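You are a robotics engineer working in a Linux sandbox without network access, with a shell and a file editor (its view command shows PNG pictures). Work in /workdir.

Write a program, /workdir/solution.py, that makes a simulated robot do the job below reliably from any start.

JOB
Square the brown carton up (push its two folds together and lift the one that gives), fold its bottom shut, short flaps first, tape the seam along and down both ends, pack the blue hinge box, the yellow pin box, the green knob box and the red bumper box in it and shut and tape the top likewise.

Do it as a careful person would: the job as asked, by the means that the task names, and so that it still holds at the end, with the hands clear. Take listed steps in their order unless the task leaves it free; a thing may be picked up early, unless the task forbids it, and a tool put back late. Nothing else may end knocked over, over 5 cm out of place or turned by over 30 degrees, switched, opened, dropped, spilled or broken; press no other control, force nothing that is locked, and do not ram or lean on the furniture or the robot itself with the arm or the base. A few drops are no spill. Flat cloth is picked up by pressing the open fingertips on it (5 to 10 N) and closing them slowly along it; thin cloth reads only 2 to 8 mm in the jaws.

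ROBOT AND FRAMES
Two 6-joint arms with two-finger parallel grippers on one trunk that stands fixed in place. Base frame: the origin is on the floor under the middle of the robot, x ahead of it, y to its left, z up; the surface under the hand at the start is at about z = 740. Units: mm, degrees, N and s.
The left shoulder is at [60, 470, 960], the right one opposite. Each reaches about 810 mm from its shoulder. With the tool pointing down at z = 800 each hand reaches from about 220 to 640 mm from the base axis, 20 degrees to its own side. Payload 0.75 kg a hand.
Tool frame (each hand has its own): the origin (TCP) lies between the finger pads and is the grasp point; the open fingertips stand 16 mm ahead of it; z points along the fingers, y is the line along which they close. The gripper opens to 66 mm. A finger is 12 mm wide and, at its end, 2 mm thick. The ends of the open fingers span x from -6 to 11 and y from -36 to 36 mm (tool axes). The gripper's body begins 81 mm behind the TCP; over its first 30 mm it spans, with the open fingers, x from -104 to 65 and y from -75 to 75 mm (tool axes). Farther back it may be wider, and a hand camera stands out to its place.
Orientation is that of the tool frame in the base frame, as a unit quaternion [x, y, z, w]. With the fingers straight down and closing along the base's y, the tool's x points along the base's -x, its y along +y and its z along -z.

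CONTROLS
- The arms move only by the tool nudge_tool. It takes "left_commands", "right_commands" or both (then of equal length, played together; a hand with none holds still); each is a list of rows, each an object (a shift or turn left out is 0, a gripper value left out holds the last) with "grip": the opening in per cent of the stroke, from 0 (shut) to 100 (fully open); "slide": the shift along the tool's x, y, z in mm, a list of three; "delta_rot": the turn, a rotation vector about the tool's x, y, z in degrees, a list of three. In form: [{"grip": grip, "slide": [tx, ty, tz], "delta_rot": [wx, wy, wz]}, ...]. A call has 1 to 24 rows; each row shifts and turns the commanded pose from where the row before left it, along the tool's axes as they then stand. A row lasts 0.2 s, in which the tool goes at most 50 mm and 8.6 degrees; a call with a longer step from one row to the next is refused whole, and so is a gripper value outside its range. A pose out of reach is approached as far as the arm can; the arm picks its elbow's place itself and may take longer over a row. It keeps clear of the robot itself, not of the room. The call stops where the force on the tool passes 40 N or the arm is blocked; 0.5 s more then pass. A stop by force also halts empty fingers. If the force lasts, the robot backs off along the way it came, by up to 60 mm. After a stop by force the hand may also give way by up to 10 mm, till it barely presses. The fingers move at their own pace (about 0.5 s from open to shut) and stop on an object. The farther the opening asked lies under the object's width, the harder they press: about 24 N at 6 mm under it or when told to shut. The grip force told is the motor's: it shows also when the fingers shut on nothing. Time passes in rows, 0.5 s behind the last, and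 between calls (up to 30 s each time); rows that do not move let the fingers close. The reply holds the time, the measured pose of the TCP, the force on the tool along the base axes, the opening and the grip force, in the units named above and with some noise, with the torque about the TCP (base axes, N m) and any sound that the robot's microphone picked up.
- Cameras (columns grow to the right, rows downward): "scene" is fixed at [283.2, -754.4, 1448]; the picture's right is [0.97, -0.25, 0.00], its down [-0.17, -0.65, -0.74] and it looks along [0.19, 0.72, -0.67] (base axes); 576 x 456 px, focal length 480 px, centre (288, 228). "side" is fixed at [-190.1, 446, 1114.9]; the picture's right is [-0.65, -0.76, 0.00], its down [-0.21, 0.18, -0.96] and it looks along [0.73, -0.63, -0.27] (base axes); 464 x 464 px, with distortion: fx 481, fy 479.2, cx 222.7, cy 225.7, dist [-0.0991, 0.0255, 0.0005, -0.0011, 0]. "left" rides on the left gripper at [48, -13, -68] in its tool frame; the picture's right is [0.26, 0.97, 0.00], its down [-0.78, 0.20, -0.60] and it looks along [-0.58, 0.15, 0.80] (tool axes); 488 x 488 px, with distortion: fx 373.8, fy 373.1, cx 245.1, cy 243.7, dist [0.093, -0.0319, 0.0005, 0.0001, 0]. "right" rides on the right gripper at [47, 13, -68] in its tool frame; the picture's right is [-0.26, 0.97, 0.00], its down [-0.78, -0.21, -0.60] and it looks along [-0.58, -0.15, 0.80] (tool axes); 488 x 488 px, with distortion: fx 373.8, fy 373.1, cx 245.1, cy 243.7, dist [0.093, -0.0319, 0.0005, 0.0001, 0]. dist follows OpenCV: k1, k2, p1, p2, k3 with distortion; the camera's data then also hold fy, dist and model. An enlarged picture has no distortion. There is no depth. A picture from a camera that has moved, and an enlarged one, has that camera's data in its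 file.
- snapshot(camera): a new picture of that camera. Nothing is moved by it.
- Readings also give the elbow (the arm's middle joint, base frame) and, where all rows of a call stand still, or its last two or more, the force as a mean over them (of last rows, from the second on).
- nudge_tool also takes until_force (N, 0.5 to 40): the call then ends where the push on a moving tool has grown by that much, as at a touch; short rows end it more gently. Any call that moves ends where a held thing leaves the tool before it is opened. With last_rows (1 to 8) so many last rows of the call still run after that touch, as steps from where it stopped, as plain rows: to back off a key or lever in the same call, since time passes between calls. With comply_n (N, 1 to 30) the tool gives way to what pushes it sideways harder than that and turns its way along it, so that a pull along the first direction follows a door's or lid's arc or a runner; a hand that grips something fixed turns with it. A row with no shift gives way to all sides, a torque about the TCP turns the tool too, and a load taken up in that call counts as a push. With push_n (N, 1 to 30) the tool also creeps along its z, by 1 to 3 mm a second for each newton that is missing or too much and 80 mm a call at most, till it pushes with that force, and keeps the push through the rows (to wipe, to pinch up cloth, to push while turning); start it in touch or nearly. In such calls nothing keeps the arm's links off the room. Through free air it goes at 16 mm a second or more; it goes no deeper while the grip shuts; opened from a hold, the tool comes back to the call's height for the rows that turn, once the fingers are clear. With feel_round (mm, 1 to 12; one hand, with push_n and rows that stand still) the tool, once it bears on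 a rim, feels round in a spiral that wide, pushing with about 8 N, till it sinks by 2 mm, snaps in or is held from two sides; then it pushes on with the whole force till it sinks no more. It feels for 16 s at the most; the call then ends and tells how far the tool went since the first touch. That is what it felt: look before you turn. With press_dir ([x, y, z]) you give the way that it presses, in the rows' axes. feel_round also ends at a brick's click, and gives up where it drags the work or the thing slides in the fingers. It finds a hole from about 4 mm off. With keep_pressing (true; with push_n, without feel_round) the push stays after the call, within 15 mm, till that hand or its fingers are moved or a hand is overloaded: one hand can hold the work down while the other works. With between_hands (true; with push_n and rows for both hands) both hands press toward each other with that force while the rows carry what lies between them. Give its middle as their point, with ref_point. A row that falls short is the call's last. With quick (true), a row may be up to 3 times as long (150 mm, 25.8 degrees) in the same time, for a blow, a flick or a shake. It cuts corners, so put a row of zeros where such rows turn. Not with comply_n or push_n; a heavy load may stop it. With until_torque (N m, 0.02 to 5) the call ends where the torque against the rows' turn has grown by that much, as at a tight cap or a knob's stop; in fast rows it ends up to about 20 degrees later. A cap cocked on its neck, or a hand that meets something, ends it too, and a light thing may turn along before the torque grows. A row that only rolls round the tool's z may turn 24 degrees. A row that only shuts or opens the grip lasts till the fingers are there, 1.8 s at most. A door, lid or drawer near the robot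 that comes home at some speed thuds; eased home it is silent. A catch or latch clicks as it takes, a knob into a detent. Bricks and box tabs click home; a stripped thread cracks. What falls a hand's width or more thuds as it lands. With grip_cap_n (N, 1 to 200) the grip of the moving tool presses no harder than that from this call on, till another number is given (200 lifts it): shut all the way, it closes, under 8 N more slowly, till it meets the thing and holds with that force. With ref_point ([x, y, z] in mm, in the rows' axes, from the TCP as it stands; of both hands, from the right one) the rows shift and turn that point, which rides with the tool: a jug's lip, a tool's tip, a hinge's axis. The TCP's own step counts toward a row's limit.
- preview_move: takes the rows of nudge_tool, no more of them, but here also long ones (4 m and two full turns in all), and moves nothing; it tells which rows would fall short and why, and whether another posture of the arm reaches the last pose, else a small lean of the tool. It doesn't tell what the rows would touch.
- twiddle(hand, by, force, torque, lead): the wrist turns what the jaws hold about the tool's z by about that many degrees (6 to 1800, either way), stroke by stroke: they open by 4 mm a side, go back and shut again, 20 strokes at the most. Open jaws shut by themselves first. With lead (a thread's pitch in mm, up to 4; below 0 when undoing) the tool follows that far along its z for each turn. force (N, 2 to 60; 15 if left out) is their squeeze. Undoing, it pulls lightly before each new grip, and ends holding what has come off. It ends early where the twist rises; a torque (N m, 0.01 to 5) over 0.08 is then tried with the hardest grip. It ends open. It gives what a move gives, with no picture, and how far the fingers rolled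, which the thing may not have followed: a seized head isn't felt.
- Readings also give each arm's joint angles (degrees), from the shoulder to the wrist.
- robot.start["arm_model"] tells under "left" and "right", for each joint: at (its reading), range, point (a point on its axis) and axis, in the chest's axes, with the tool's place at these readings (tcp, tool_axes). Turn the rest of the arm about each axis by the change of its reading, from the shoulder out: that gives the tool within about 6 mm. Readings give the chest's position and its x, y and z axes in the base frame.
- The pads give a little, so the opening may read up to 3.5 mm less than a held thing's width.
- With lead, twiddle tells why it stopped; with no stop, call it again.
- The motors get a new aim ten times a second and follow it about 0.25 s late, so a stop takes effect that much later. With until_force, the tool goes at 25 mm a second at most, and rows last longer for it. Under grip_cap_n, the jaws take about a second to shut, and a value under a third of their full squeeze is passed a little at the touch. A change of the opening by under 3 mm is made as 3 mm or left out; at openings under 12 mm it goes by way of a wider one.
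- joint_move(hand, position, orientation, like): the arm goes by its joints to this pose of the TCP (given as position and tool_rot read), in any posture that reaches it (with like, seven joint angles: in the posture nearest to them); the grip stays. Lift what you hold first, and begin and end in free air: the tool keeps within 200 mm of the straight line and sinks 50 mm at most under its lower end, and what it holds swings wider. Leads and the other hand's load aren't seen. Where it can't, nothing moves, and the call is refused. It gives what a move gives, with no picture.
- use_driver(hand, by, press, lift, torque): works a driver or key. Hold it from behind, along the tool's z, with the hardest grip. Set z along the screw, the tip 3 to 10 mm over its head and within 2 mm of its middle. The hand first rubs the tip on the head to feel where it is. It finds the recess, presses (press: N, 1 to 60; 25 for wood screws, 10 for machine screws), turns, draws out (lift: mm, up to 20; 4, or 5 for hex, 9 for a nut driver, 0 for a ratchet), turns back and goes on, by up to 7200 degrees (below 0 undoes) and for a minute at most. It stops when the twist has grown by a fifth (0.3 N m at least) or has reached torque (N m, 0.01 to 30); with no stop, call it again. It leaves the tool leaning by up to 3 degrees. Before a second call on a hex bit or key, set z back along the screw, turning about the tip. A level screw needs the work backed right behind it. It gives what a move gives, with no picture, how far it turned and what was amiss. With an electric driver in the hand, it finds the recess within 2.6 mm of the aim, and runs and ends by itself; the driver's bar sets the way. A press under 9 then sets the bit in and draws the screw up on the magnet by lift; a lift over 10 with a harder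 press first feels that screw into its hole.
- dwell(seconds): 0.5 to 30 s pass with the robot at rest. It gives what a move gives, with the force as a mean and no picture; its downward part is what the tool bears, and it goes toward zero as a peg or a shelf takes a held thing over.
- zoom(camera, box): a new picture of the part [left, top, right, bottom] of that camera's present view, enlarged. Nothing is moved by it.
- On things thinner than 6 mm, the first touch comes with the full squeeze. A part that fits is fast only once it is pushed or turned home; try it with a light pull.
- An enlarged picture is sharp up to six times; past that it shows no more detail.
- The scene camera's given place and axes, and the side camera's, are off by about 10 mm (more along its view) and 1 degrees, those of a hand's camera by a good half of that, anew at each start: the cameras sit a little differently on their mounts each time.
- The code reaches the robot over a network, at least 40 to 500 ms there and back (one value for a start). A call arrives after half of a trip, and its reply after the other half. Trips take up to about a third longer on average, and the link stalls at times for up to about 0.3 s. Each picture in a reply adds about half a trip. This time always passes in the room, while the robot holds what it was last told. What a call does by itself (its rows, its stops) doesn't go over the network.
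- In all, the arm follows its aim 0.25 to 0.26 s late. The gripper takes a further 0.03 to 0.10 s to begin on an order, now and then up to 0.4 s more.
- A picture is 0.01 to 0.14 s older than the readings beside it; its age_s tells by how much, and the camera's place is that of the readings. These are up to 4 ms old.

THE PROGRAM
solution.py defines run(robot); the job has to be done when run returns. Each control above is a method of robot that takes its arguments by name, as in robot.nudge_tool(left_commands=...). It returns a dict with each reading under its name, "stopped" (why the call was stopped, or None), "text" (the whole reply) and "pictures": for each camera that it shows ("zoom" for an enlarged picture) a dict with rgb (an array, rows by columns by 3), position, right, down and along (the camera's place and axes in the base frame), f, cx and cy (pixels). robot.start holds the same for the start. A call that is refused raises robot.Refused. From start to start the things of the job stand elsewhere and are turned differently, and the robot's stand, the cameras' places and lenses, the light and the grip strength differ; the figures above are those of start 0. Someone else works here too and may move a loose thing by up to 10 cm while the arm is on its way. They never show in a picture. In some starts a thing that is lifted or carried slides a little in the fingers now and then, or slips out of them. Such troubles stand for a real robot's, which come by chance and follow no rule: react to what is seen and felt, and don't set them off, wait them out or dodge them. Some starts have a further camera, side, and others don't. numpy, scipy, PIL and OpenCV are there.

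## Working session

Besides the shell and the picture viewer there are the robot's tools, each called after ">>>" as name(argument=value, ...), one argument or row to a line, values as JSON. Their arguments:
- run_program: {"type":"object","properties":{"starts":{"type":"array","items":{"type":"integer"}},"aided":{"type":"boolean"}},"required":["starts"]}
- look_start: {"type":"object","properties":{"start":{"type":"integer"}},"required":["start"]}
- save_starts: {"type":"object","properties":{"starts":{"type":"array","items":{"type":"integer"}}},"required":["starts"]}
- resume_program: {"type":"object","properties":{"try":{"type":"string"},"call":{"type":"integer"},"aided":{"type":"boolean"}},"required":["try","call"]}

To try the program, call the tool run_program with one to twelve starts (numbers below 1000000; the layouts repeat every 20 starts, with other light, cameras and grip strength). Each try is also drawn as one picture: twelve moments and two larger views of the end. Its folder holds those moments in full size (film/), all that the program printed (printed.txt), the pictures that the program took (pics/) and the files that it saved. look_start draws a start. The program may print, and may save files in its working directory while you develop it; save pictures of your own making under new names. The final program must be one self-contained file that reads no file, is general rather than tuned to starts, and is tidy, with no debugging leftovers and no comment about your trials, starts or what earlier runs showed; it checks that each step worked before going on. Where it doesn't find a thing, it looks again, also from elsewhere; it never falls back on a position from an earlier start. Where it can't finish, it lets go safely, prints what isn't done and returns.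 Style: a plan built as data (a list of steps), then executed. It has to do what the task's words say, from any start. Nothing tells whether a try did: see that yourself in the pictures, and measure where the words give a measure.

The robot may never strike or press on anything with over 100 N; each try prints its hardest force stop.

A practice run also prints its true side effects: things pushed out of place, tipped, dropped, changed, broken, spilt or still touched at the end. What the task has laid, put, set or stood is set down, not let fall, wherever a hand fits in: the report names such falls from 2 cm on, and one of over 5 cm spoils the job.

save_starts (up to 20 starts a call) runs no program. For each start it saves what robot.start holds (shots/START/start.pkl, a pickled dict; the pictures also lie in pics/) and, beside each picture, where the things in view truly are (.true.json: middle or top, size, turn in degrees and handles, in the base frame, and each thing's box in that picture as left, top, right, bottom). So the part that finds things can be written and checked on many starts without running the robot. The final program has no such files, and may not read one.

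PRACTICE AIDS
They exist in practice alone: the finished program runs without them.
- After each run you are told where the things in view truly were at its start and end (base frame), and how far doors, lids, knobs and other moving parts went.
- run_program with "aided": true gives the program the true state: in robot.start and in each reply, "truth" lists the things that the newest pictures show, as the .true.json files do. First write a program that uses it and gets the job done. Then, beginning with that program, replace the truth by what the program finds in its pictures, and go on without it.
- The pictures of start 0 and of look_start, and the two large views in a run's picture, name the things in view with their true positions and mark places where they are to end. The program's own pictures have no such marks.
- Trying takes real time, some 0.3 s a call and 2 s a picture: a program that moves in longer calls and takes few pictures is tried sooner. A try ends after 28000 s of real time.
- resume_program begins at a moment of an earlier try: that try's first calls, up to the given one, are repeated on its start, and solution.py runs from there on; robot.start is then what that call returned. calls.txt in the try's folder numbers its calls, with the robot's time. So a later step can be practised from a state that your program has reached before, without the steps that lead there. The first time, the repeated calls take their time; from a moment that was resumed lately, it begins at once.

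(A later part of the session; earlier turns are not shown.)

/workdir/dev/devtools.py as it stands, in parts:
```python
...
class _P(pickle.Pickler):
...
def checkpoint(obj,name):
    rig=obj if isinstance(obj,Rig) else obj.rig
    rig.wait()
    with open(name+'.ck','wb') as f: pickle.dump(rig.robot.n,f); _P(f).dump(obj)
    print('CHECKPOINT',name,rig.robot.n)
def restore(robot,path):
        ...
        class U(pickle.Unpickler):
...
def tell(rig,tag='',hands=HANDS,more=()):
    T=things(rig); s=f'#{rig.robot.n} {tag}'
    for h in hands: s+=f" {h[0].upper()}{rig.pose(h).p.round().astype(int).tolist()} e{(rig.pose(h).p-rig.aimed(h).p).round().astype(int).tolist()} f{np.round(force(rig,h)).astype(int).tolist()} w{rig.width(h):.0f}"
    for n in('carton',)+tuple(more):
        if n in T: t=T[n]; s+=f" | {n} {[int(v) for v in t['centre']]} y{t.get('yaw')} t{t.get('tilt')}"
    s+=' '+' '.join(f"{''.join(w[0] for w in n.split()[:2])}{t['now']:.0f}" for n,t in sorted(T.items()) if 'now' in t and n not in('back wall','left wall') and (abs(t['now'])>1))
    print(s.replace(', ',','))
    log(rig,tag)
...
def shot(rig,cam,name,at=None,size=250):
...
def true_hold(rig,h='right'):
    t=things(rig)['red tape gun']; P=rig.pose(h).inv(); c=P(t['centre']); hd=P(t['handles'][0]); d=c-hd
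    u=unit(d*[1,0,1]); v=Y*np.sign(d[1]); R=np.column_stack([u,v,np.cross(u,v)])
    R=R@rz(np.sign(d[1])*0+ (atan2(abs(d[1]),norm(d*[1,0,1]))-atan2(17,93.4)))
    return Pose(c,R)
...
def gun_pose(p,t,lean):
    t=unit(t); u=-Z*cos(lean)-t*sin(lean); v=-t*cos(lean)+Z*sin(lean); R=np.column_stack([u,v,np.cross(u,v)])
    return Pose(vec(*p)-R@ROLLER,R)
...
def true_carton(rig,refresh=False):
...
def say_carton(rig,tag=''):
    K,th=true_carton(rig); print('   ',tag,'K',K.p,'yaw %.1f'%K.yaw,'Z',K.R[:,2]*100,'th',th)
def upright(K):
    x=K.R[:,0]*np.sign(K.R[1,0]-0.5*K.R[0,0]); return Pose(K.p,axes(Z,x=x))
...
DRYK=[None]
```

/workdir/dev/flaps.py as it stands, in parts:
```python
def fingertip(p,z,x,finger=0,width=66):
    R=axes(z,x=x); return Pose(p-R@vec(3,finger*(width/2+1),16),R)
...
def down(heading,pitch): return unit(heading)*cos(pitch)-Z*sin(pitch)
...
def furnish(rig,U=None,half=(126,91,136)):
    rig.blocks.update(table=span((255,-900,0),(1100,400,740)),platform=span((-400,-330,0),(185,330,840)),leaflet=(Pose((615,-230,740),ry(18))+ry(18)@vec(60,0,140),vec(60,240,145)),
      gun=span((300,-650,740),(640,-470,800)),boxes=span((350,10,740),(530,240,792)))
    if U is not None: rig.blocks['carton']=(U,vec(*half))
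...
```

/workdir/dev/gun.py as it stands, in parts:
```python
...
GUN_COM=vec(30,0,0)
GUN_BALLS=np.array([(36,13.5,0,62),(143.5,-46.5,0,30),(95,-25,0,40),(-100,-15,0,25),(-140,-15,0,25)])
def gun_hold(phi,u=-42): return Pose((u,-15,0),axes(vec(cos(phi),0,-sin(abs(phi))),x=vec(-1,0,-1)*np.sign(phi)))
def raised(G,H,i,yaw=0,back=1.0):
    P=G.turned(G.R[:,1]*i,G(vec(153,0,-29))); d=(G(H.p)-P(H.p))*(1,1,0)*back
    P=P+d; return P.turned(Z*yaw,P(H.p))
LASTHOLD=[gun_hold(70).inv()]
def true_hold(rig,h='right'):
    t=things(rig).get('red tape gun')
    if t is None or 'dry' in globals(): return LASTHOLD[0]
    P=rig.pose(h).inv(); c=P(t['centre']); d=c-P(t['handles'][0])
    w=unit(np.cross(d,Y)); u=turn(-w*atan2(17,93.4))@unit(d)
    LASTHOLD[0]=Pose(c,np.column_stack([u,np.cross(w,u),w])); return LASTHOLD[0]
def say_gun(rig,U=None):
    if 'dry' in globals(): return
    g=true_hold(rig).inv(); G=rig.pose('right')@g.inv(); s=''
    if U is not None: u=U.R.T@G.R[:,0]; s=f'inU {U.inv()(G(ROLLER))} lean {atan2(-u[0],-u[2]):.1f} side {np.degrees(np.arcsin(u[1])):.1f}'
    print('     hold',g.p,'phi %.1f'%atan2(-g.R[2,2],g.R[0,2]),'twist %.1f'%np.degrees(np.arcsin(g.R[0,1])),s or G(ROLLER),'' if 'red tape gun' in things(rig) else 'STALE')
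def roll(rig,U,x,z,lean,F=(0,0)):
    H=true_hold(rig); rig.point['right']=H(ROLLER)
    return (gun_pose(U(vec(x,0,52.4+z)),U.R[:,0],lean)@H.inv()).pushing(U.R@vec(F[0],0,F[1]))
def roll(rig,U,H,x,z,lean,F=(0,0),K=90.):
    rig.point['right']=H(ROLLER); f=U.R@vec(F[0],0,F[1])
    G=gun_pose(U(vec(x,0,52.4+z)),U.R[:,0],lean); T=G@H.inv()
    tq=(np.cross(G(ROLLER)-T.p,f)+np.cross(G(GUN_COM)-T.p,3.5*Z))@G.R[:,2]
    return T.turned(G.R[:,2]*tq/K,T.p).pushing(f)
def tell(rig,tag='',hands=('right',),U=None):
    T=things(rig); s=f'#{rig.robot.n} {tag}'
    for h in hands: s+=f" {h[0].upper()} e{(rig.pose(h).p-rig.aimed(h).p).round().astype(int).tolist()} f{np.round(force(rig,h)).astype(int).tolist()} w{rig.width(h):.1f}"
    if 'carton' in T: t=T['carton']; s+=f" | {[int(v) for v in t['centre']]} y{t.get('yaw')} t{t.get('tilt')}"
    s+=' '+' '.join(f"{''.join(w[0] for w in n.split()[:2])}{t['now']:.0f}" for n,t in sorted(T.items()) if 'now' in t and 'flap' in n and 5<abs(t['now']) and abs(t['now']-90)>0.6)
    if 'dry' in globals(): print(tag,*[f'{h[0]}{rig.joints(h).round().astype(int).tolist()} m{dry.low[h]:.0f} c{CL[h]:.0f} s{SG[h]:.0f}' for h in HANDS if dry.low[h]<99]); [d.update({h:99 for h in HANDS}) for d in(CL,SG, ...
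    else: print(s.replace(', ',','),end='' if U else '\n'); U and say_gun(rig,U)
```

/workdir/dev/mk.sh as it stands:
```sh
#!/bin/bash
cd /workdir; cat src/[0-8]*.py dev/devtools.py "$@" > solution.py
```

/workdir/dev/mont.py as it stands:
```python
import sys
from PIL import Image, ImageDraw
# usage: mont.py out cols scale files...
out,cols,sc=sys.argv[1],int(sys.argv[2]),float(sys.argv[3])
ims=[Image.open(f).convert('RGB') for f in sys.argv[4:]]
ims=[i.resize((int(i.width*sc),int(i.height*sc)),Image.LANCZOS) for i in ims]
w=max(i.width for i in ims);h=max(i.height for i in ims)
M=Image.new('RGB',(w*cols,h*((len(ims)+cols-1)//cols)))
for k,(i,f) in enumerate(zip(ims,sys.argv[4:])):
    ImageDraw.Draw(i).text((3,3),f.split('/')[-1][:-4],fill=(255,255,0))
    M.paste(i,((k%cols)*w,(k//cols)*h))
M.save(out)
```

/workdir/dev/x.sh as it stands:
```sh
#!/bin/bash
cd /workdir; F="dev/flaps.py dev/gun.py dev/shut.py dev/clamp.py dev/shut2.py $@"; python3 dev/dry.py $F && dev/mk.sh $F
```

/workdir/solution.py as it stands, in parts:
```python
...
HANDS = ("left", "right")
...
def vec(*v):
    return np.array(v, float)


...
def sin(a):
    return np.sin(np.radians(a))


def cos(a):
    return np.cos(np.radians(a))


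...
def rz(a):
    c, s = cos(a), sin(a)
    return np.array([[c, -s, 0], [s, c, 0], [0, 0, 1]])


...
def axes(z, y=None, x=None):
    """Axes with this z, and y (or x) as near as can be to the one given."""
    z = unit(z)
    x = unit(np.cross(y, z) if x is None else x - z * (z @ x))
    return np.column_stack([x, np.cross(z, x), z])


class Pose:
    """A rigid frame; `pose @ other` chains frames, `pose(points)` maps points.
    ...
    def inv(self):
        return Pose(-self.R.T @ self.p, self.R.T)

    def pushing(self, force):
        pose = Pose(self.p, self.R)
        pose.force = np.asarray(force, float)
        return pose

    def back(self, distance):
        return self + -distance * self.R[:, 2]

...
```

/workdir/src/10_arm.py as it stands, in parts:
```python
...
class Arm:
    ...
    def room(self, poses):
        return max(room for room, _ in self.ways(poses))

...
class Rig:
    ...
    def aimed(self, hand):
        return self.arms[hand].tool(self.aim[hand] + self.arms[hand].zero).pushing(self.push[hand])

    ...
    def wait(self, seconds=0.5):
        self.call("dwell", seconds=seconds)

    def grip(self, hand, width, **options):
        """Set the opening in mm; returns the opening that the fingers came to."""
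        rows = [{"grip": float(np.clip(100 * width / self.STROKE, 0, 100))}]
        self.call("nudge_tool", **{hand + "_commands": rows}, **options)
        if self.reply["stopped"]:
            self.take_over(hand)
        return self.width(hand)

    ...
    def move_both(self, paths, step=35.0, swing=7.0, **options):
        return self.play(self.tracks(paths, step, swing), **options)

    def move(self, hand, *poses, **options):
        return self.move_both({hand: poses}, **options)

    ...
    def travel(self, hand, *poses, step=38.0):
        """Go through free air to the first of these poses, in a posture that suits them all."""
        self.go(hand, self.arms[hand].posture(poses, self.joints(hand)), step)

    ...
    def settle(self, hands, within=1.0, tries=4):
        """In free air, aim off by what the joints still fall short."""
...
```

```bash
cd /workdir && cat > dev/tape.py <<'E'
def hang(p,psi,H):
    R=axes(vec(cos(psi),sin(psi),0),x=-Z); return Pose(p-R@H.p,R)
def gun_way(G,H,U,t):
    W=[raised(G,H,i,t*i/70) for i in (0,10,20,30,40,48,55,62,70)]
    psi=G.yaw+t; end=U.yaw+90-360*(t<0); p0=W[-1](H.p)+Z*60; p1=gun_pose(U(vec(-175,0,0)),U.R[:,0],-12)(H.p)
    A=[hang(p0+(p1-p0)*s,psi+(end-psi)*(s*.9+.1),H) for s in np.linspace(0,1,7)]
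    return W,A
def take_gun(rig,G,U,H):
    furnish(rig,U-Z*42,(126,91,95))
    t=max((100,70,40,-100,-70),key=lambda t:rig.arms['right'].room([p@H for p in sum(gun_way(G,H,U,t),[])])); W,A=gun_way(G,H,U,t); P=[p@H for p in W]
    rig.grip('right',50); rig.travel('right',P[0].back(90),*P,*[a@H for a in A]); rig.move('right',P[0].back(30)); rig.settle(['right'])
    rig.move('right',P[0],step=10); rig.grip('right',0); rig.wait(); tell(rig,'grip'); say_gun(rig)
    rig.load['right']=(2.0,np.zeros(3))
    rig.move('right',*P[1:],step=12,swing=4); tell(rig,'raised'); say_gun(rig)
    rig.load['right']=(3.5,H.inv()(GUN_COM)); del rig.blocks['gun']
    rig.held['right']=[np.c_[H.inv()(GUN_BALLS[:,:3]),GUN_BALLS[:,3]]]
    rig.move('right',*[a@H for a in A],step=20,swing=6); tell(rig,'there',U=U)
    return t
def pin(U,z=0,F=0,fx=0,x=80): return (U@fingertip(vec(x,-66,52.5+z),down(-X*cos(70)+Y*sin(70),30),Z)).pushing(U.R@vec(fx,0,-F))
E
cat > dev/e38.py <<'E'
def run(robot):
    rig=restore(robot,'061_start17/a'); DRYK[0]=Pose((385,-198,876),rz(131)); U=upright(true_carton(rig)[0])
    H=gun_hold(-45); LASTHOLD[0]=H.inv()
    take_gun(rig,Pose((470,-550,769),rz(10)),U,H); shot(rig,'right','h0'); checkpoint(rig,'g')
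    H=true_hold(rig); r=lambda *a:roll(rig,U,H,*a); L=-12
    A=rig.aimed('left')
    rig.move('right',r(-150,-58,L),r(-135.5,-58,L),step=8)
    rig.move_both({'right':[r(-135.5,-58,L,(6.5,0))],'left':[A.pushing(A.force-3*U.R[:,0])]},step=3); tell(rig,'wall',U=U)
    rig.move('right',r(-135.5,-30,L,(6.5,0)),step=6); tell(rig,'wall',U=U)
    rig.move('right',r(-135.5,-3,L,(6.5,0)),step=6); tell(rig,'wall',U=U)
    rig.move_both({'right':[r(-135.5,-3,L),r(-134,10,L),r(-122,14,L),r(-116,12,L,(2,-8))],'left':[A]*4},step=5); tell(rig,'edge',U=U)
    rig.move('right',r(-50,12,L,(2,-8)),step=8); tell(rig,'top',U=U); shot(rig,'right','h1'); checkpoint(rig,'t')
    shot(rig,'scene','s1',U(vec(-100,0,20)),130)
    rig.move('left',A.pushing(0*Z),A+Z*25,step=8); tell(rig,'free',U=U); rig.grip('left',0)
    rig.travel('left',pin(U,30),pin(U)); rig.move('left',pin(U,5),pin(U),pin(U,0,12),step=6); tell(rig,'pin',HANDS,U=U); say_carton(rig)
    rig.move('right',r(30,12,L,(2,-8)),step=8); tell(rig,'top',U=U)
    rig.move('right',r(112,12,-5,(2,-8)),step=8); tell(rig,'top',U=U); checkpoint(rig,'e')
    rig.move('right',r(116,12,0,(0,-3)),r(122,13,25),r(134,10,50),r(136,-4,60),step=8,swing=4); tell(rig,'edge',U=U)
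    rig.move_both({'right':[r(135.5,-6,60,(-7,0))],'left':[pin(U,0,16,3)]},step=3); tell(rig,'wall',U=U)
    rig.move('right',r(135.5,-35,60,(-7,0)),step=6); tell(rig,'wall',U=U)
    rig.move('right',r(135.5,-65,60,(-7,0)),step=6); tell(rig,'wall',U=U); checkpoint(rig,'d')
    for lean,x in((45,136),(35,140),(25,146)):
        rig.move('right',r(x,-65,lean,(-5,0)),step=6,swing=3); tell(rig,'cut',U=U)
    rig.move_both({'right':[r(146,-65,25),r(200,-65,25)],'left':[pin(U,0,12)]*2},step=10); tell(rig,'off',U=U)
    shot(rig,'side','s2',U(vec(100,0,20)),130); shot(rig,'scene','s3',U(vec(0,0,20)),180)
E
sed -i 's#dev/shut2.py \$@#dev/shut2.py dev/tape.py $@#' dev/x.sh; dev/x.sh dev/e38.py
```

```text
grip r[-29, 27, 138, 129, 35, 16] m29 c-36 s34
raised r[-4, 4, 114, -28, 55, 81] m41 c-36 s28
there r[-1, 6, 97, 39, 49, -61] m55 c-1 s26
wall l[-71, 34, 77, 39, 25, 131] m36 c98 s25 r[-3, 9, 96, 52, 63, -54] m61 c61 s50
wall r[-3, 8, 92, 50, 66, -50] m61 c99 s63
wall r[-3, 7, 88, 49, 69, -46] m58 c99 s67
edge l[-71, 34, 77, 39, 25, 131] m36 c98 s25 r[3, 0, 92, 38, 60, -45] m62 c99 s60
top r[12, -7, 100, 33, 53, -37] m68 c99 s53
free l[-71, 32, 75, 34, 28, 136] m36 c98 s25
pin l[-44, 55, 45, 119, -72, 91] m15 c72 s1
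top r[26, -13, 105, 24, 47, -21] m72 c58 s47
top r[50, -14, 105, -5, 44, 12] m72 c33 s44
edge r[95, 29, 77, -70, 90, 37] m37 c36 s45
wall l[-44, 55, 45, 119, -72, 91] m15 c45 s72 r[96, 32, 77, -75, 94, 33] m33 c42 s92
wall r[96, 34, 79, -75, 93, 37] m33 c38 s93
wall r[96, 36, 81, -75, 92, 41] m34 c38 s92
cut r[92, 23, 89, -68, 82, 47] m35 c38 s82
cut r[89, 15, 94, -64, 75, 49] m46 c33 s75
cut r[84, 8, 99, -59, 68, 50] m53 c31 s68
off l[-44, 55, 45, 119, -72, 91] m15 c31 s72 r[88, 12, 91, -53, 67, 53] m58 c28 s61
```

>>> resume_program(
  try="061_start17",
  call=101,
  aided=true,
)

```text
start 17: the program crashed; ended at 240 s after 17 calls; force stops 0; side effects: spares carton back bottom is still touched; spares carton front bottom is still touched; spares gun is still touched; picture: runs/062_start17/film.png
truly, at the start (base frame, mm): brown carton middle [440.0, -150.0, 742.0], turned -90.0 degrees; blue hinge box middle [395.0, 180.0, 769.0], turned -90.0 degrees; brown carton inside top [395.0, -150.0, 828.0], turned -90.0 degrees; yellow pin box middle [395.0, 65.0, 764.0], turned -90.0 degrees; green knob box middle [485.0, 180.0, 769.0], turned -90.0 degrees; red bumper box middle [485.0, 65.0, 761.0], turned -90.0 degrees; spares board middle [440.0, 125.0, 744.0], turned -90.0 degrees; brown carton left bottom flap middle [350.0, -115.0, 749.0], turned to 0.0 degrees (shut 90.0, open 0.0); brown carton front bottom flap middle [346.0, -150.0, 742.0], turned to 0.0 degrees (shut 90.0, open 0.0); brown carton left wall middle [440.0, -115.0, 749.0], turned to 2.0 degrees (shut 90.0, open 0.0); brown carton back bottom flap middle [346.0, -320.0, 752.0], turned to 0.0 degrees (shut 90.0, open 0.0); brown carton back wall middle [440.0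, -320.0, 752.0], turned to 178.0 degrees (shut 90.0, open 0.0); brown carton right bottom flap middle [350.0, -355.0, 745.0], turned to -0.0 degrees (shut 90.0, open 0.0); brown carton left top flap middle [530.0, -115.0, 749.0], turned to 0.0 degrees (shut 90.0, open 0.0); brown carton front top flap middle [534.0, -150.0, 742.0], turned to 0.0 degrees (shut 90.0, open 0.0); brown carton right wall middle [440.0, -355.0, 745.0], turned to 2.0 degrees (shut 90.0, open 0.0)
truly, at the end (base frame, mm): brown carton middle [318.0, -253.0, 876.0], turned -49.0 degrees; blue hinge box middle [395.0, 180.0, 769.0], turned -90.0 degrees; brown carton inside top [384.0, -197.0, 921.0], turned -49.0 degrees; yellow pin box middle [395.0, 65.0, 764.0], turned -90.0 degrees; brown carton left bottom flap middle [333.0, -139.0, 923.0], turned to 90.0 degrees (shut 90.0, open 0.0); brown carton left wall middle [306.0, -106.0, 876.0], turned to 88.7 degrees (shut 90.0, open 0.0); red tape gun middle [558.0, -403.0, 999.0], turned -166.0 degrees; brown carton front bottom flap middle [351.0, -225.0, 927.0], turned to 90.3 degrees (shut 90.0, open 0.0); brown carton back bottom flap middle [420.0, -171.0, 927.0], turned to 90.3 degrees (shut 90.0, open 0.0); brown carton back wall middle [452.0, -143.0, 876.0], turned to 91.3 degrees (shut 90.0, open 0.0); brown carton left top flap middle [306.0, -106.0, 786.0], turned to 0.0 degrees (shut 90.0, open 0.0); brown carton right bottom flap middle [437.0, -257.0, 923.0], turned to 90.0 degrees (shut 90.0, open 0.0); brown carton front top flap middle [320.0, -252.0, 783.0], turned to 2.8 degrees (shut 90.0, open 0.0); brown carton back top flap middle [453.0, -143.0, 783.0], turned to -0.5 degrees (shut 90.0, open 0.0); brown carton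 right wall middle [465.0, -290.0, 876.0], turned to 88.7 degrees (shut 90.0, open 0.0); brown carton right top flap middle [465.0, -290.0, 787.0], turned to -0.0 degrees (shut 90.0, open 0.0)
truly, parts that move: brown carton left bottom flap turns from 90 (shut) to 0 (open) degrees: 0 at the start, 0 to 92.9 on the way, 90 at the end; brown carton front bottom flap turns from 90 (shut) to 0 (open) degrees: 0 at the start, -0.1 to 90.3 on the way, 90.3 at the end; brown carton left wall turns from 90 (shut) to 0 (open) degrees: 2 at the start, 2 to 88.7 on the way, 88.7 at the end; brown carton back bottom flap turns from 90 (shut) to 0 (open) degrees: 0 at the start, -0.1 to 90.3 on the way, 90.3 at the end; brown carton back wall turns from 90 (shut) to 0 (open) degrees: 178 at the start, 91.3 to 178 on the way, 91.3 at the end; brown carton right bottom flap turns from 90 (shut) to 0 (open) degrees: -0 at the start, -0 to 96.8 on the way, 90 at the end; brown carton left top flap turns from 90 (shut) to 0 (open) degrees: 0 at the start, 0 to 0 on the way, 0 at the end; brown carton front top flap turns from 90 (shut) to 0 (open) degrees: 0 at the start, 0 to 7.7 on the way, 2.8 at the end
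#112 grip R e[-1,-2,0] f[-3,1,1] w21.8 | [318,-253,876] y-49.0 t90 
     hold [-46.2  -2.4   0.1] phi -46.8 twist -21.7 [ 565.1 -434.7  768.9] 
#114 raised R e[-5,-4,-4] f[2,0,3] w21.8 | [318,-253,876] y-49.0 t90 
     hold [-46.3   0.5  -3.3] phi -47.8 twist -19.7 [ 299.3 -561.2  782.3] 
#116 there R e[-2,-2,-5] f[-7,-2,10] w21.8 | [318,-253,876] y-49.0 t90      hold [-48.2   4.   -1.4] phi -47.9 twist -20.2 inU [-364.1    7.     7.1] lean 19.9 side 1.8 
CHECKPOINT g 118
Traceback (most recent call last):
  File "solution.py", line 1020, in run
    rig.move('right',r(-150,-58,L),r(-135.5,-58,L),step=8)
    ~~~~~~~~^^^^^^^^^^^^^^^^^^^^^^^^^^^^^^^^^^^^^^^^^^^^^^
  File "solution.py", line 415, in move
    return self.move_both({hand: poses}, **options)
           ~~~~~~~~~~~~~~^^^^^^^^^^^^^^^^^^^^^^^^^^
  File "solution.py", line 412, in move_both
    return self.play(self.tracks(paths, step, swing), **options)
                     ~~~~~~~~~~~^^^^^^^^^^^^^^^^^^^^
  File "solution.py", line 402, in tracks
    raise Failed(f"the {hand} hand cannot reach {poses[hand].p.round()}")
<run_path>.Failed: the right hand cannot reach [ 546. -384. 1047.]
```

```bash
cd /workdir && sed -i 's/w=unit(np.cross(d,Y)); u=turn/w=-unit(np.cross(d,Y)); u=turn/' dev/gun.py && python3 - <<'E'
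s=open('/workdir/dev/e38.py').read()
s=s.replace("'061_start17/a'","'062_start17/g'").replace("    take_gun(rig,Pose((470,-550,769),rz(10)),U,H); shot(rig,'right','h0'); checkpoint(rig,'g')\n","    say_gun(rig,U)\n")
open('/workdir/dev/e39.py','w').write(s)
E
dev/x.sh dev/e39.py | tail -1
```

```text
off l[-44, 55, 45, 119, -72, 91] m15 c31 s72 r[88, 12, 91, -53, 67, 53] m58 c28 s61
```

>>> resume_program(
  try="062_start17",
  call=118,
  aided=true,
)

```text
start 17: the program ran to its end; ended at 295 s after 28 calls; force stops 0; side effects: spares carton is still touched; spares carton back bottom is still touched; spares gun is still touched; picture: runs/063_start17/film.png
truly, at the start (base frame, mm): brown carton middle [440.0, -150.0, 742.0], turned -90.0 degrees; blue hinge box middle [395.0, 180.0, 769.0], turned -90.0 degrees; brown carton inside top [395.0, -150.0, 828.0], turned -90.0 degrees; yellow pin box middle [395.0, 65.0, 764.0], turned -90.0 degrees; green knob box middle [485.0, 180.0, 769.0], turned -90.0 degrees; red bumper box middle [485.0, 65.0, 761.0], turned -90.0 degrees; spares board middle [440.0, 125.0, 744.0], turned -90.0 degrees; brown carton left bottom flap middle [350.0, -115.0, 749.0], turned to 0.0 degrees (shut 90.0, open 0.0); brown carton front bottom flap middle [346.0, -150.0, 742.0], turned to 0.0 degrees (shut 90.0, open 0.0); brown carton left wall middle [440.0, -115.0, 749.0], turned to 2.0 degrees (shut 90.0, open 0.0); brown carton back bottom flap middle [346.0, -320.0, 752.0], turned to 0.0 degrees (shut 90.0, open 0.0); brown carton back wall middle [440.0, -320.0, 752.0], turned to 178.0 degrees (shut 90.0, open 0.0); brown carton right bottom flap middle [350.0, -355.0, 745.0], turned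 to -0.0 degrees (shut 90.0, open 0.0); brown carton left top flap middle [530.0, -115.0, 749.0], turned to 0.0 degrees (shut 90.0, open 0.0); brown carton front top flap middle [534.0, -150.0, 742.0], turned to 0.0 degrees (shut 90.0, open 0.0); brown carton right wall middle [440.0, -355.0, 745.0], turned to 2.0 degrees (shut 90.0, open 0.0)
truly, at the end (base frame, mm): brown carton middle [241.0, -55.0, 872.0], turned -124.0 degrees; blue hinge box middle [397.0, 184.0, 769.0], turned -90.0 degrees; brown carton inside top [312.0, -103.0, 919.0], turned -124.0 degrees; yellow pin box middle [396.0, 69.0, 764.0], turned -90.0 degrees; green knob box middle [486.0, 183.0, 769.0], turned -90.0 degrees; red bumper box middle [486.0, 68.0, 761.0], turned -90.0 degrees; brown carton back bottom flap middle [351.0, -124.0, 925.0], turned to 90.3 degrees (shut 90.0, open 0.0); brown carton left bottom flap middle [358.0, -37.0, 921.0], turned to 90.0 degrees (shut 90.0, open 0.0); red tape gun middle [282.0, -96.0, 1039.0], turned -82.0 degrees; brown carton left wall middle [382.0, -1.0, 874.0], turned to 91.4 degrees (shut 90.0, open 0.0); brown carton front bottom flap middle [268.0, -74.0, 949.0], turned to 53.4 degrees (shut 90.0, open 0.0); brown carton right bottom flap middle [269.0, -166.0, 921.0], turned to 90.0 degrees (shut 90.0, open 0.0); brown carton left top flap middle [382.0, -3.0, 784.0], turned to 2.6 degrees (shut 90.0, open 0.0); brown carton right wall middle [247.0, -203.0, 874.0], turned to 91.4 degrees (shut 90.0, open 0.0); brown carton front top flap middle [253.0, -64.0, 781.0], turned to 17.9 degrees (shut 90.0, open 0.0); brown carton right top flap middle [248.0, -204.0, 784.0], turned to 0.0 degrees (shut 90.0, open 0.0)
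truly, parts that move: brown carton left bottom flap turns from 90 (shut) to 0 (open) degrees: 0 at the start, 0 to 90 on the way, 90 at the end; brown carton front bottom flap turns from 90 (shut) to 0 (open) degrees: 0 at the start, 0 to 90.3 on the way, 53.4 at the end; brown carton left wall turns from 90 (shut) to 0 (open) degrees: 2 at the start, 2 to 91.4 on the way, 91.4 at the end; brown carton back bottom flap turns from 90 (shut) to 0 (open) degrees: 0 at the start, 0 to 90.3 on the way, 90.3 at the end; brown carton back wall turns from 90 (shut) to 0 (open) degrees: 178 at the start, 88.6 to 178 on the way, 88.6 at the end; brown carton right bottom flap turns from 90 (shut) to 0 (open) degrees: -0 at the start, -0 to 90 on the way, 90 at the end; brown carton left top flap turns from 90 (shut) to 0 (open) degrees: 0 at the start, 0 to 2.6 on the way, 2.6 at the end; brown carton front top flap turns from 90 (shut) to 0 (open) degrees: 0 at the start, 0 to 17.9 on the way, 17.9 at the end
0.5  -1.3] phi 44.7 twist -0.8 inU [-133.9   10.5   32.3] lean -8.5 side 1.5 
   #124 heard rip, rip
#124 top R e[4,-13,-20] f[-6,3,8] w25.2 | [279,-233,878] y-61.0 t90      hold [-54.5 -20.1   0.6] phi 52.1 twist -11.3 inU [-112.9   35.7   23.9] lean 3.7 side 8.4 
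CHECKPOINT t 126
#128 free R e[-1,-4,-21] f[-8,-2,10] w21.8 | [264,-198,876] y-53.0 t90 bb66 fb69 lb89 rb89     hold [-56.2 -21.2  -2.3] phi 45.9 twist -0.9 inU [-64.4  16.7  27.8] lean -8.0 side 2.9 
#131 pin L e[4,-3,30] f[-2,2,-21] w0.0 R e[-3,-1,-21] f[-4,-1,7] w21.7 | [309,-114,876] y-99.0 t90 bb70 fb58 lb89 rb89     hold [-57.8 -20.5  -0.3] phi 66.6 twist -0.3 inU [-59.   85.   43.9] lean -9.0 side 23.7 
     K [ 394.3 -130.2  876.3] yaw 81.2 Z [  -0.    0. -100.] th 88.0
#132 top R e[6,-12,-20] f[-7,3,7] w22.6 | [308,-114,876] y-99.0 t90 bb70 fb58 lb89 rb89     hold [-58.2 -20.6   1. ] phi 71.2 twist -3.8 inU [-10.9  98.4  45.5] lean -3.2 side 28.0 
#133 top R e[5,-7,-27] f[-4,2,6] w24.8 | [273,-81,876] y-116.0 t90 fb52     hold [-58.8 -21.9   2.4] phi 78.7 twist -11.5 inU [ 53.  120.5  56.2] lean 11.8 side 35.9 
CHECKPOINT e 134
#136 edge R e[22,-10,4] f[-5,2,-2] w22.8 | [246,-62,872] y-121.0 t89 bt-9 fb60 ft18     hold [-66.7 -19.4   3.6] phi 61.0 twist -4.0 inU [81.7 48.6 74.3] lean 70.4 side 17.1 
#137 wall R e[20,-10,-2] f[1,0,3] w21.8 | [253,-66,874] y-121.0 t89 fb59 ft13     hold [-68.8 -19.7   3.8] phi 56.2 twist 0.7 inU [70.2 38.  81. ] lean 75.1 side 13.5 
#138 wall R e[26,-12,5] f[-1,0,-1] w21.8 | [252,-65,874] y-121.0 t89 bt-6 fb73 ft14     hold [-68.  -19.7   3. ] phi 56.0 twist -0.2 inU [62.8 35.4 64.9] lean 76.9 side 13.5 
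#139 wall R e[25,-10,9] f[0,0,-6] w23.4 | [255,-67,875] y-121.0 t90 fb78 ft12     hold [-69.3 -18.2   3.3] phi 56.8 twist -6.8 inU [55.7 34.8 64.9] lean 85.0 side 13.2 
CHECKPOINT d 140
#141 cut R e[19,-8,9] f[0,0,-6] w25.3 | [256,-67,875] y-121.0 t90 fb68 ft11     hold [-69.4 -19.1   3.7] phi 59.2 twist -12.3 inU [36.5 38.2 65.3] lean 75.1 side 13.1 
#142 cut R e[20,-8,10] f[1,1,-7] w26.8 | [259,-69,876] y-121.0 t90 fb54 ft9     hold [-69.1 -19.6   4.2] phi 61.3 twist -15.3 inU [22.2 41.6 65.3] lean 69.5 side 14.3 
#143 cut R e[19,-10,11] f[4,5,-11] w28.6 | [260,-70,876] y-121.0 t90 fb53 ft8     hold [-68.9 -19.8   4.3] phi 65.3 twist -18.5 inU [ 9.5 53.7 63.6] lean 64.0 side 17.1 
#144 off R e[36,-18,7] f[-6,9,-6] w34.6 | [241,-55,872] y-124.0 t89 bt-8 fb53 ft18     hold [-72.5 -21.2   4.1] phi 77.7 twist -28.5 inU [60.  90.3 65.2] lean 63.4 side 28.5
```

View /workdir/runs/062_start17/h0.png

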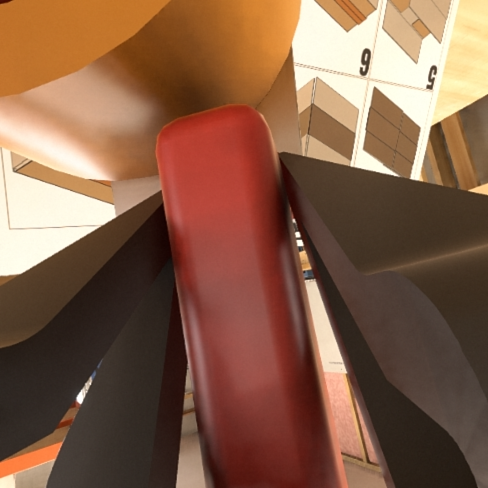

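```bash
cd /workdir && head -12 runs/063_start17/printed.txt | cut -c1-220; python3 dev/mont.py tmp/m.png 3 0.9 runs/063_start17/film/00_*.png runs/063_start17/film/02_*.png runs/063_start17/film/03_*.png; ls runs/063_start17/film
```

```text
     hold [-44.2 -20.5   1. ] phi 46.2 twist 0.4 inU [-215.2    7.7  -18.1] lean -0.8 side 1.9 
#120 wall R e[2,-4,-2] f[-12,4,11] w25.3 | [314,-248,881] y-49.0 t90      hold [-49.8 -20.    1.8] phi 47.6 twist -10.9 inU [-130.7    2.6   -9.6] lean -14.5 side 1.0 
#121 wall R e[0,-3,-7] f[-9,4,8] w25.5 | [312,-246,883] y-50.0 t90      hold [-49.9 -19.9   1.3] phi 48.0 twist -11.3 inU [-125.6    7.1   14.7] lean -15.3 side 1.9 
#122 wall R e[-1,-2,-5] f[-7,5,6] w25.6 | [312,-246,883] y-50.0 t90      hold [-49.6 -19.4   1.5] phi 48.2 twist -11.4 inU [-124.1    7.5   43.7] lean -15.3 side 1.9 
#123 edge R e[3,-8,-20] f[-5,2,6] w21.7 | [318,-253,876] y-50.0 t90      hold [-52.5 -20.5  -1.3] phi 44.7 twist -0.8 inU [-133.9   10.5   32.3] lean -8.5 side 1.5 
   #124 heard rip, rip
#124 top R e[4,-13,-20] f[-6,3,8] w25.2 | [279,-233,878] y-61.0 t90      hold [-54.5 -20.1   0.6] phi 52.1 twist -11.3 inU [-112.9   35.7   23.9] lean 3.7 side 8.4 
CHECKPOINT t 126
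#128 free R e[-1,-4,-21] f[-8,-2,10] w21.8 | [264,-198,876] y-53.0 t90 bb66 fb69 lb89 rb89     hold [-56.2 -21.2  -2.3] phi 45.9 twist -0.9 inU [-64.4  16.7  27.8] lean -8.0 side 2.9 
#131 pin L e[4,-3,30] f[-2,2,-21] w0.0 R e[-3,-1,-21] f[-4,-1,7] w21.7 | [309,-114,876] y-99.0 t90 bb70 fb58 lb89 rb89     hold [-57.8 -20.5  -0.3] phi 66.6 twist -0.3 inU [-59.   85.   43.9] lean -9.0 side 23.7 
     K [ 394.3 -130.2  876.3] yaw 81.2 Z [  -0.    0. -100.] th 88.0
#132 top R e[6,-12,-20] f[-7,3,7] w22.6 | [308,-114,876] y-99.0 t90 bb70 fb58 lb89 rb89     hold [-58.2 -20.6   1. ] phi 71.2 twist -3.8 inU [-10.9  98.4  45.5] lean -3.2 side 28.0 
00_204s.png
01_215s.png
02_215s.png
03_227s.png
04_240s.png
05_240s.png
06_254s.png
07_254s.png
08_270s.png
09_285s.png
10_285s.png
11_295s.png
```

View /workdir/tmp/m.png

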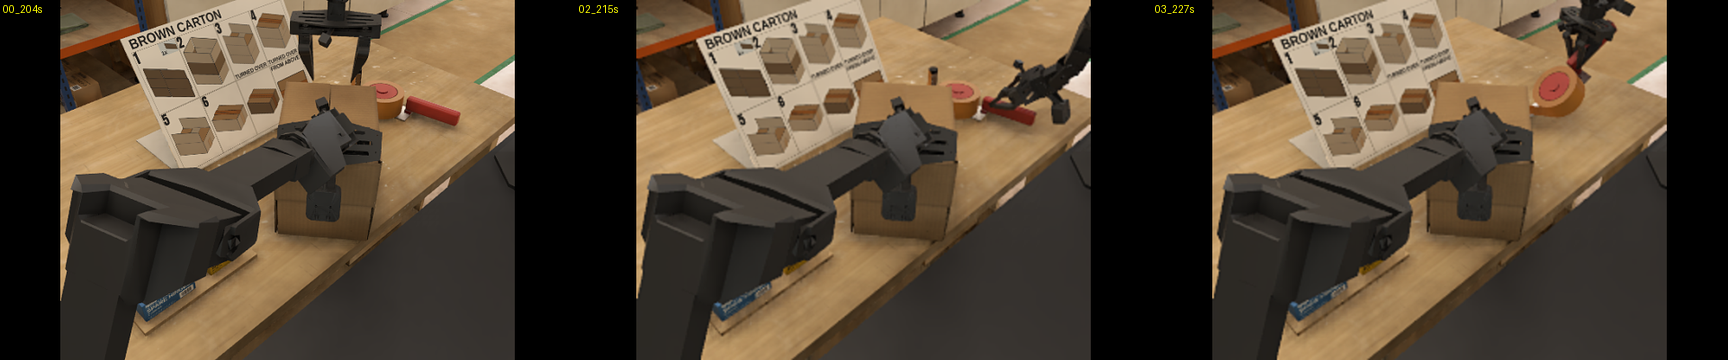

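```bash
cd /workdir; cat dev/tape.py; echo ------; cat dev/gun.py; echo ------; cat dev/e39.py; echo -----; cat dev/x.sh
```

```text
def hang(p,psi,H):
    R=axes(vec(cos(psi),sin(psi),0),x=-Z); return Pose(p-R@H.p,R)
def gun_way(G,H,U,t):
    W=[raised(G,H,i,t*i/70) for i in (0,10,20,30,40,48,55,62,70)]
    psi=G.yaw+t; end=U.yaw+90-360*(t<0); p0=W[-1](H.p)+Z*60; p1=gun_pose(U(vec(-175,0,0)),U.R[:,0],-12)(H.p)
    A=[hang(p0+(p1-p0)*s,psi+(end-psi)*(s*.9+.1),H) for s in np.linspace(0,1,7)]
    return W,A
def take_gun(rig,G,U,H):
    furnish(rig,U-Z*42,(126,91,95))
    t=max((100,70,40,-100,-70),key=lambda t:rig.arms['right'].room([p@H for p in sum(gun_way(G,H,U,t),[])])); W,A=gun_way(G,H,U,t); P=[p@H for p in W]
    rig.grip('right',50); rig.travel('right',P[0].back(90),*P,*[a@H for a in A]); rig.move('right',P[0].back(30)); rig.settle(['right'])
    rig.move('right',P[0],step=10); rig.grip('right',0); rig.wait(); tell(rig,'grip'); say_gun(rig)
    rig.load['right']=(2.0,np.zeros(3))
    rig.move('right',*P[1:],step=12,swing=4); tell(rig,'raised'); say_gun(rig)
    rig.load['right']=(3.5,H.inv()(GUN_COM)); del rig.blocks['gun']
    rig.held['right']=[np.c_[H.inv()(GUN_BALLS[:,:3]),GUN_BALLS[:,3]]]
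    rig.move('right',*[a@H for a in A],step=20,swing=6); tell(rig,'there',U=U)
    return t
def pin(U,z=0,F=0,fx=0,x=80): return (U@fingertip(vec(x,-66,52.5+z),down(-X*cos(70)+Y*sin(70),30),Z)).pushing(U.R@vec(fx,0,-F))
------
ROLLER=vec(141.5,-51,0)
GUN_COM=vec(30,0,0)
GUN_BALLS=np.array([(36,13.5,0,62),(143.5,-46.5,0,30),(95,-25,0,40),(-100,-15,0,25),(-140,-15,0,25)])
def gun_hold(phi,u=-42): return Pose((u,-15,0),axes(vec(cos(phi),0,-sin(abs(phi))),x=vec(-1,0,-1)*np.sign(phi)))
def raised(G,H,i,yaw=0,back=1.0):
    P=G.turned(G.R[:,1]*i,G(vec(153,0,-29))); d=(G(H.p)-P(H.p))*(1,1,0)*back
    P=P+d; return P.turned(Z*yaw,P(H.p))
LASTHOLD=[gun_hold(70).inv()]
def true_hold(rig,h='right'):
    t=things(rig).get('red tape gun')
    if t is None or 'dry' in globals(): return LASTHOLD[0]
    P=rig.pose(h).inv(); c=P(t['centre']); d=c-P(t['handles'][0])
    w=-unit(np.cross(d,Y)); u=turn(-w*atan2(17,93.4))@unit(d)
    LASTHOLD[0]=Pose(c,np.column_stack([u,np.cross(w,u),w])); return LASTHOLD[0]
def say_gun(rig,U=None):
    if 'dry' in globals(): return
    g=true_hold(rig).inv(); G=rig.pose('right')@g.inv(); s=''
    if U is not None: u=U.R.T@G.R[:,0]; s=f'inU {U.inv()(G(ROLLER))} lean {atan2(-u[0],-u[2]):.1f} side {np.degrees(np.arcsin(u[1])):.1f}'
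    print('     hold',g.p,'phi %.1f'%atan2(-g.R[2,2],g.R[0,2]),'twist %.1f'%np.degrees(np.arcsin(g.R[0,1])),s or G(ROLLER),'' if 'red tape gun' in things(rig) else 'STALE')
def roll(rig,U,x,z,lean,F=(0,0)):
    H=true_hold(rig); rig.point['right']=H(ROLLER)
    return (gun_pose(U(vec(x,0,52.4+z)),U.R[:,0],lean)@H.inv()).pushing(U.R@vec(F[0],0,F[1]))
def roll(rig,U,H,x,z,lean,F=(0,0),K=90.):
    rig.point['right']=H(ROLLER); f=U.R@vec(F[0],0,F[1])
    G=gun_pose(U(vec(x,0,52.4+z)),U.R[:,0],lean); T=G@H.inv()
    tq=(np.cross(G(ROLLER)-T.p,f)+np.cross(G(GUN_COM)-T.p,3.5*Z))@G.R[:,2]
    return T.turned(G.R[:,2]*tq/K,T.p).pushing(f)
def tell(rig,tag='',hands=('right',),U=None):
    T=things(rig); s=f'#{rig.robot.n} {tag}'
    for h in hands: s+=f" {h[0].upper()} e{(rig.pose(h).p-rig.aimed(h).p).round().astype(int).tolist()} f{np.round(force(rig,h)).astype(int).tolist()} w{rig.width(h):.1f}"
    if 'carton' in T: t=T['carton']; s+=f" | {[int(v) for v in t['centre']]} y{t.get('yaw')} t{t.get('tilt')}"
    s+=' '+' '.join(f"{''.join(w[0] for w in n.split()[:2])}{t['now']:.0f}" for n,t in sorted(T.items()) if 'now' in t and 'flap' in n and 5<abs(t['now']) and abs(t['now']-90)>0.6)
    if 'dry' in globals(): print(tag,*[f'{h[0]}{rig.joints(h).round().astype(int).tolist()} m{dry.low[h]:.0f} c{CL[h]:.0f} s{SG[h]:.0f}' for h in HANDS if dry.low[h]<99]); [d.update({h:99 for h in HANDS}) for d in(CL,SG,dry.low)]
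    else: print(s.replace(', ',','),end='' if U else '\n'); U and say_gun(rig,U)
------
def run(robot):
    rig=restore(robot,'062_start17/g'); DRYK[0]=Pose((385,-198,876),rz(131)); U=upright(true_carton(rig)[0])
    H=gun_hold(-45); LASTHOLD[0]=H.inv()
    say_gun(rig,U)
    H=true_hold(rig); r=lambda *a:roll(rig,U,H,*a); L=-12
    A=rig.aimed('left')
    rig.move('right',r(-150,-58,L),r(-135.5,-58,L),step=8)
    rig.move_both({'right':[r(-135.5,-58,L,(6.5,0))],'left':[A.pushing(A.force-3*U.R[:,0])]},step=3); tell(rig,'wall',U=U)
    rig.move('right',r(-135.5,-30,L,(6.5,0)),step=6); tell(rig,'wall',U=U)
    rig.move('right',r(-135.5,-3,L,(6.5,0)),step=6); tell(rig,'wall',U=U)
    rig.move_both({'right':[r(-135.5,-3,L),r(-134,10,L),r(-122,14,L),r(-116,12,L,(2,-8))],'left':[A]*4},step=5); tell(rig,'edge',U=U)
    rig.move('right',r(-50,12,L,(2,-8)),step=8); tell(rig,'top',U=U); shot(rig,'right','h1'); checkpoint(rig,'t')
    shot(rig,'scene','s1',U(vec(-100,0,20)),130)
    rig.move('left',A.pushing(0*Z),A+Z*25,step=8); tell(rig,'free',U=U); rig.grip('left',0)
    rig.travel('left',pin(U,30),pin(U)); rig.move('left',pin(U,5),pin(U),pin(U,0,12),step=6); tell(rig,'pin',HANDS,U=U); say_carton(rig)
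    rig.move('right',r(30,12,L,(2,-8)),step=8); tell(rig,'top',U=U)
    rig.move('right',r(112,12,-5,(2,-8)),step=8); tell(rig,'top',U=U); checkpoint(rig,'e')
    rig.move('right',r(116,12,0,(0,-3)),r(122,13,25),r(134,10,50),r(136,-4,60),step=8,swing=4); tell(rig,'edge',U=U)
    rig.move_both({'right':[r(135.5,-6,60,(-7,0))],'left':[pin(U,0,16,3)]},step=3); tell(rig,'wall',U=U)
    rig.move('right',r(135.5,-35,60,(-7,0)),step=6); tell(rig,'wall',U=U)
    rig.move('right',r(135.5,-65,60,(-7,0)),step=6); tell(rig,'wall',U=U); checkpoint(rig,'d')
    for lean,x in((45,136),(35,140),(25,146)):
        rig.move('right',r(x,-65,lean,(-5,0)),step=6,swing=3); tell(rig,'cut',U=U)
    rig.move_both({'right':[r(146,-65,25),r(200,-65,25)],'left':[pin(U,0,12)]*2},step=10); tell(rig,'off',U=U)
    shot(rig,'side','s2',U(vec(100,0,20)),130); shot(rig,'scene','s3',U(vec(0,0,20)),180)
-----
#!/bin/bash
cd /workdir; F="dev/flaps.py dev/gun.py dev/shut.py dev/clamp.py dev/shut2.py dev/tape.py $@"; python3 dev/dry.py $F && dev/mk.sh $F
```

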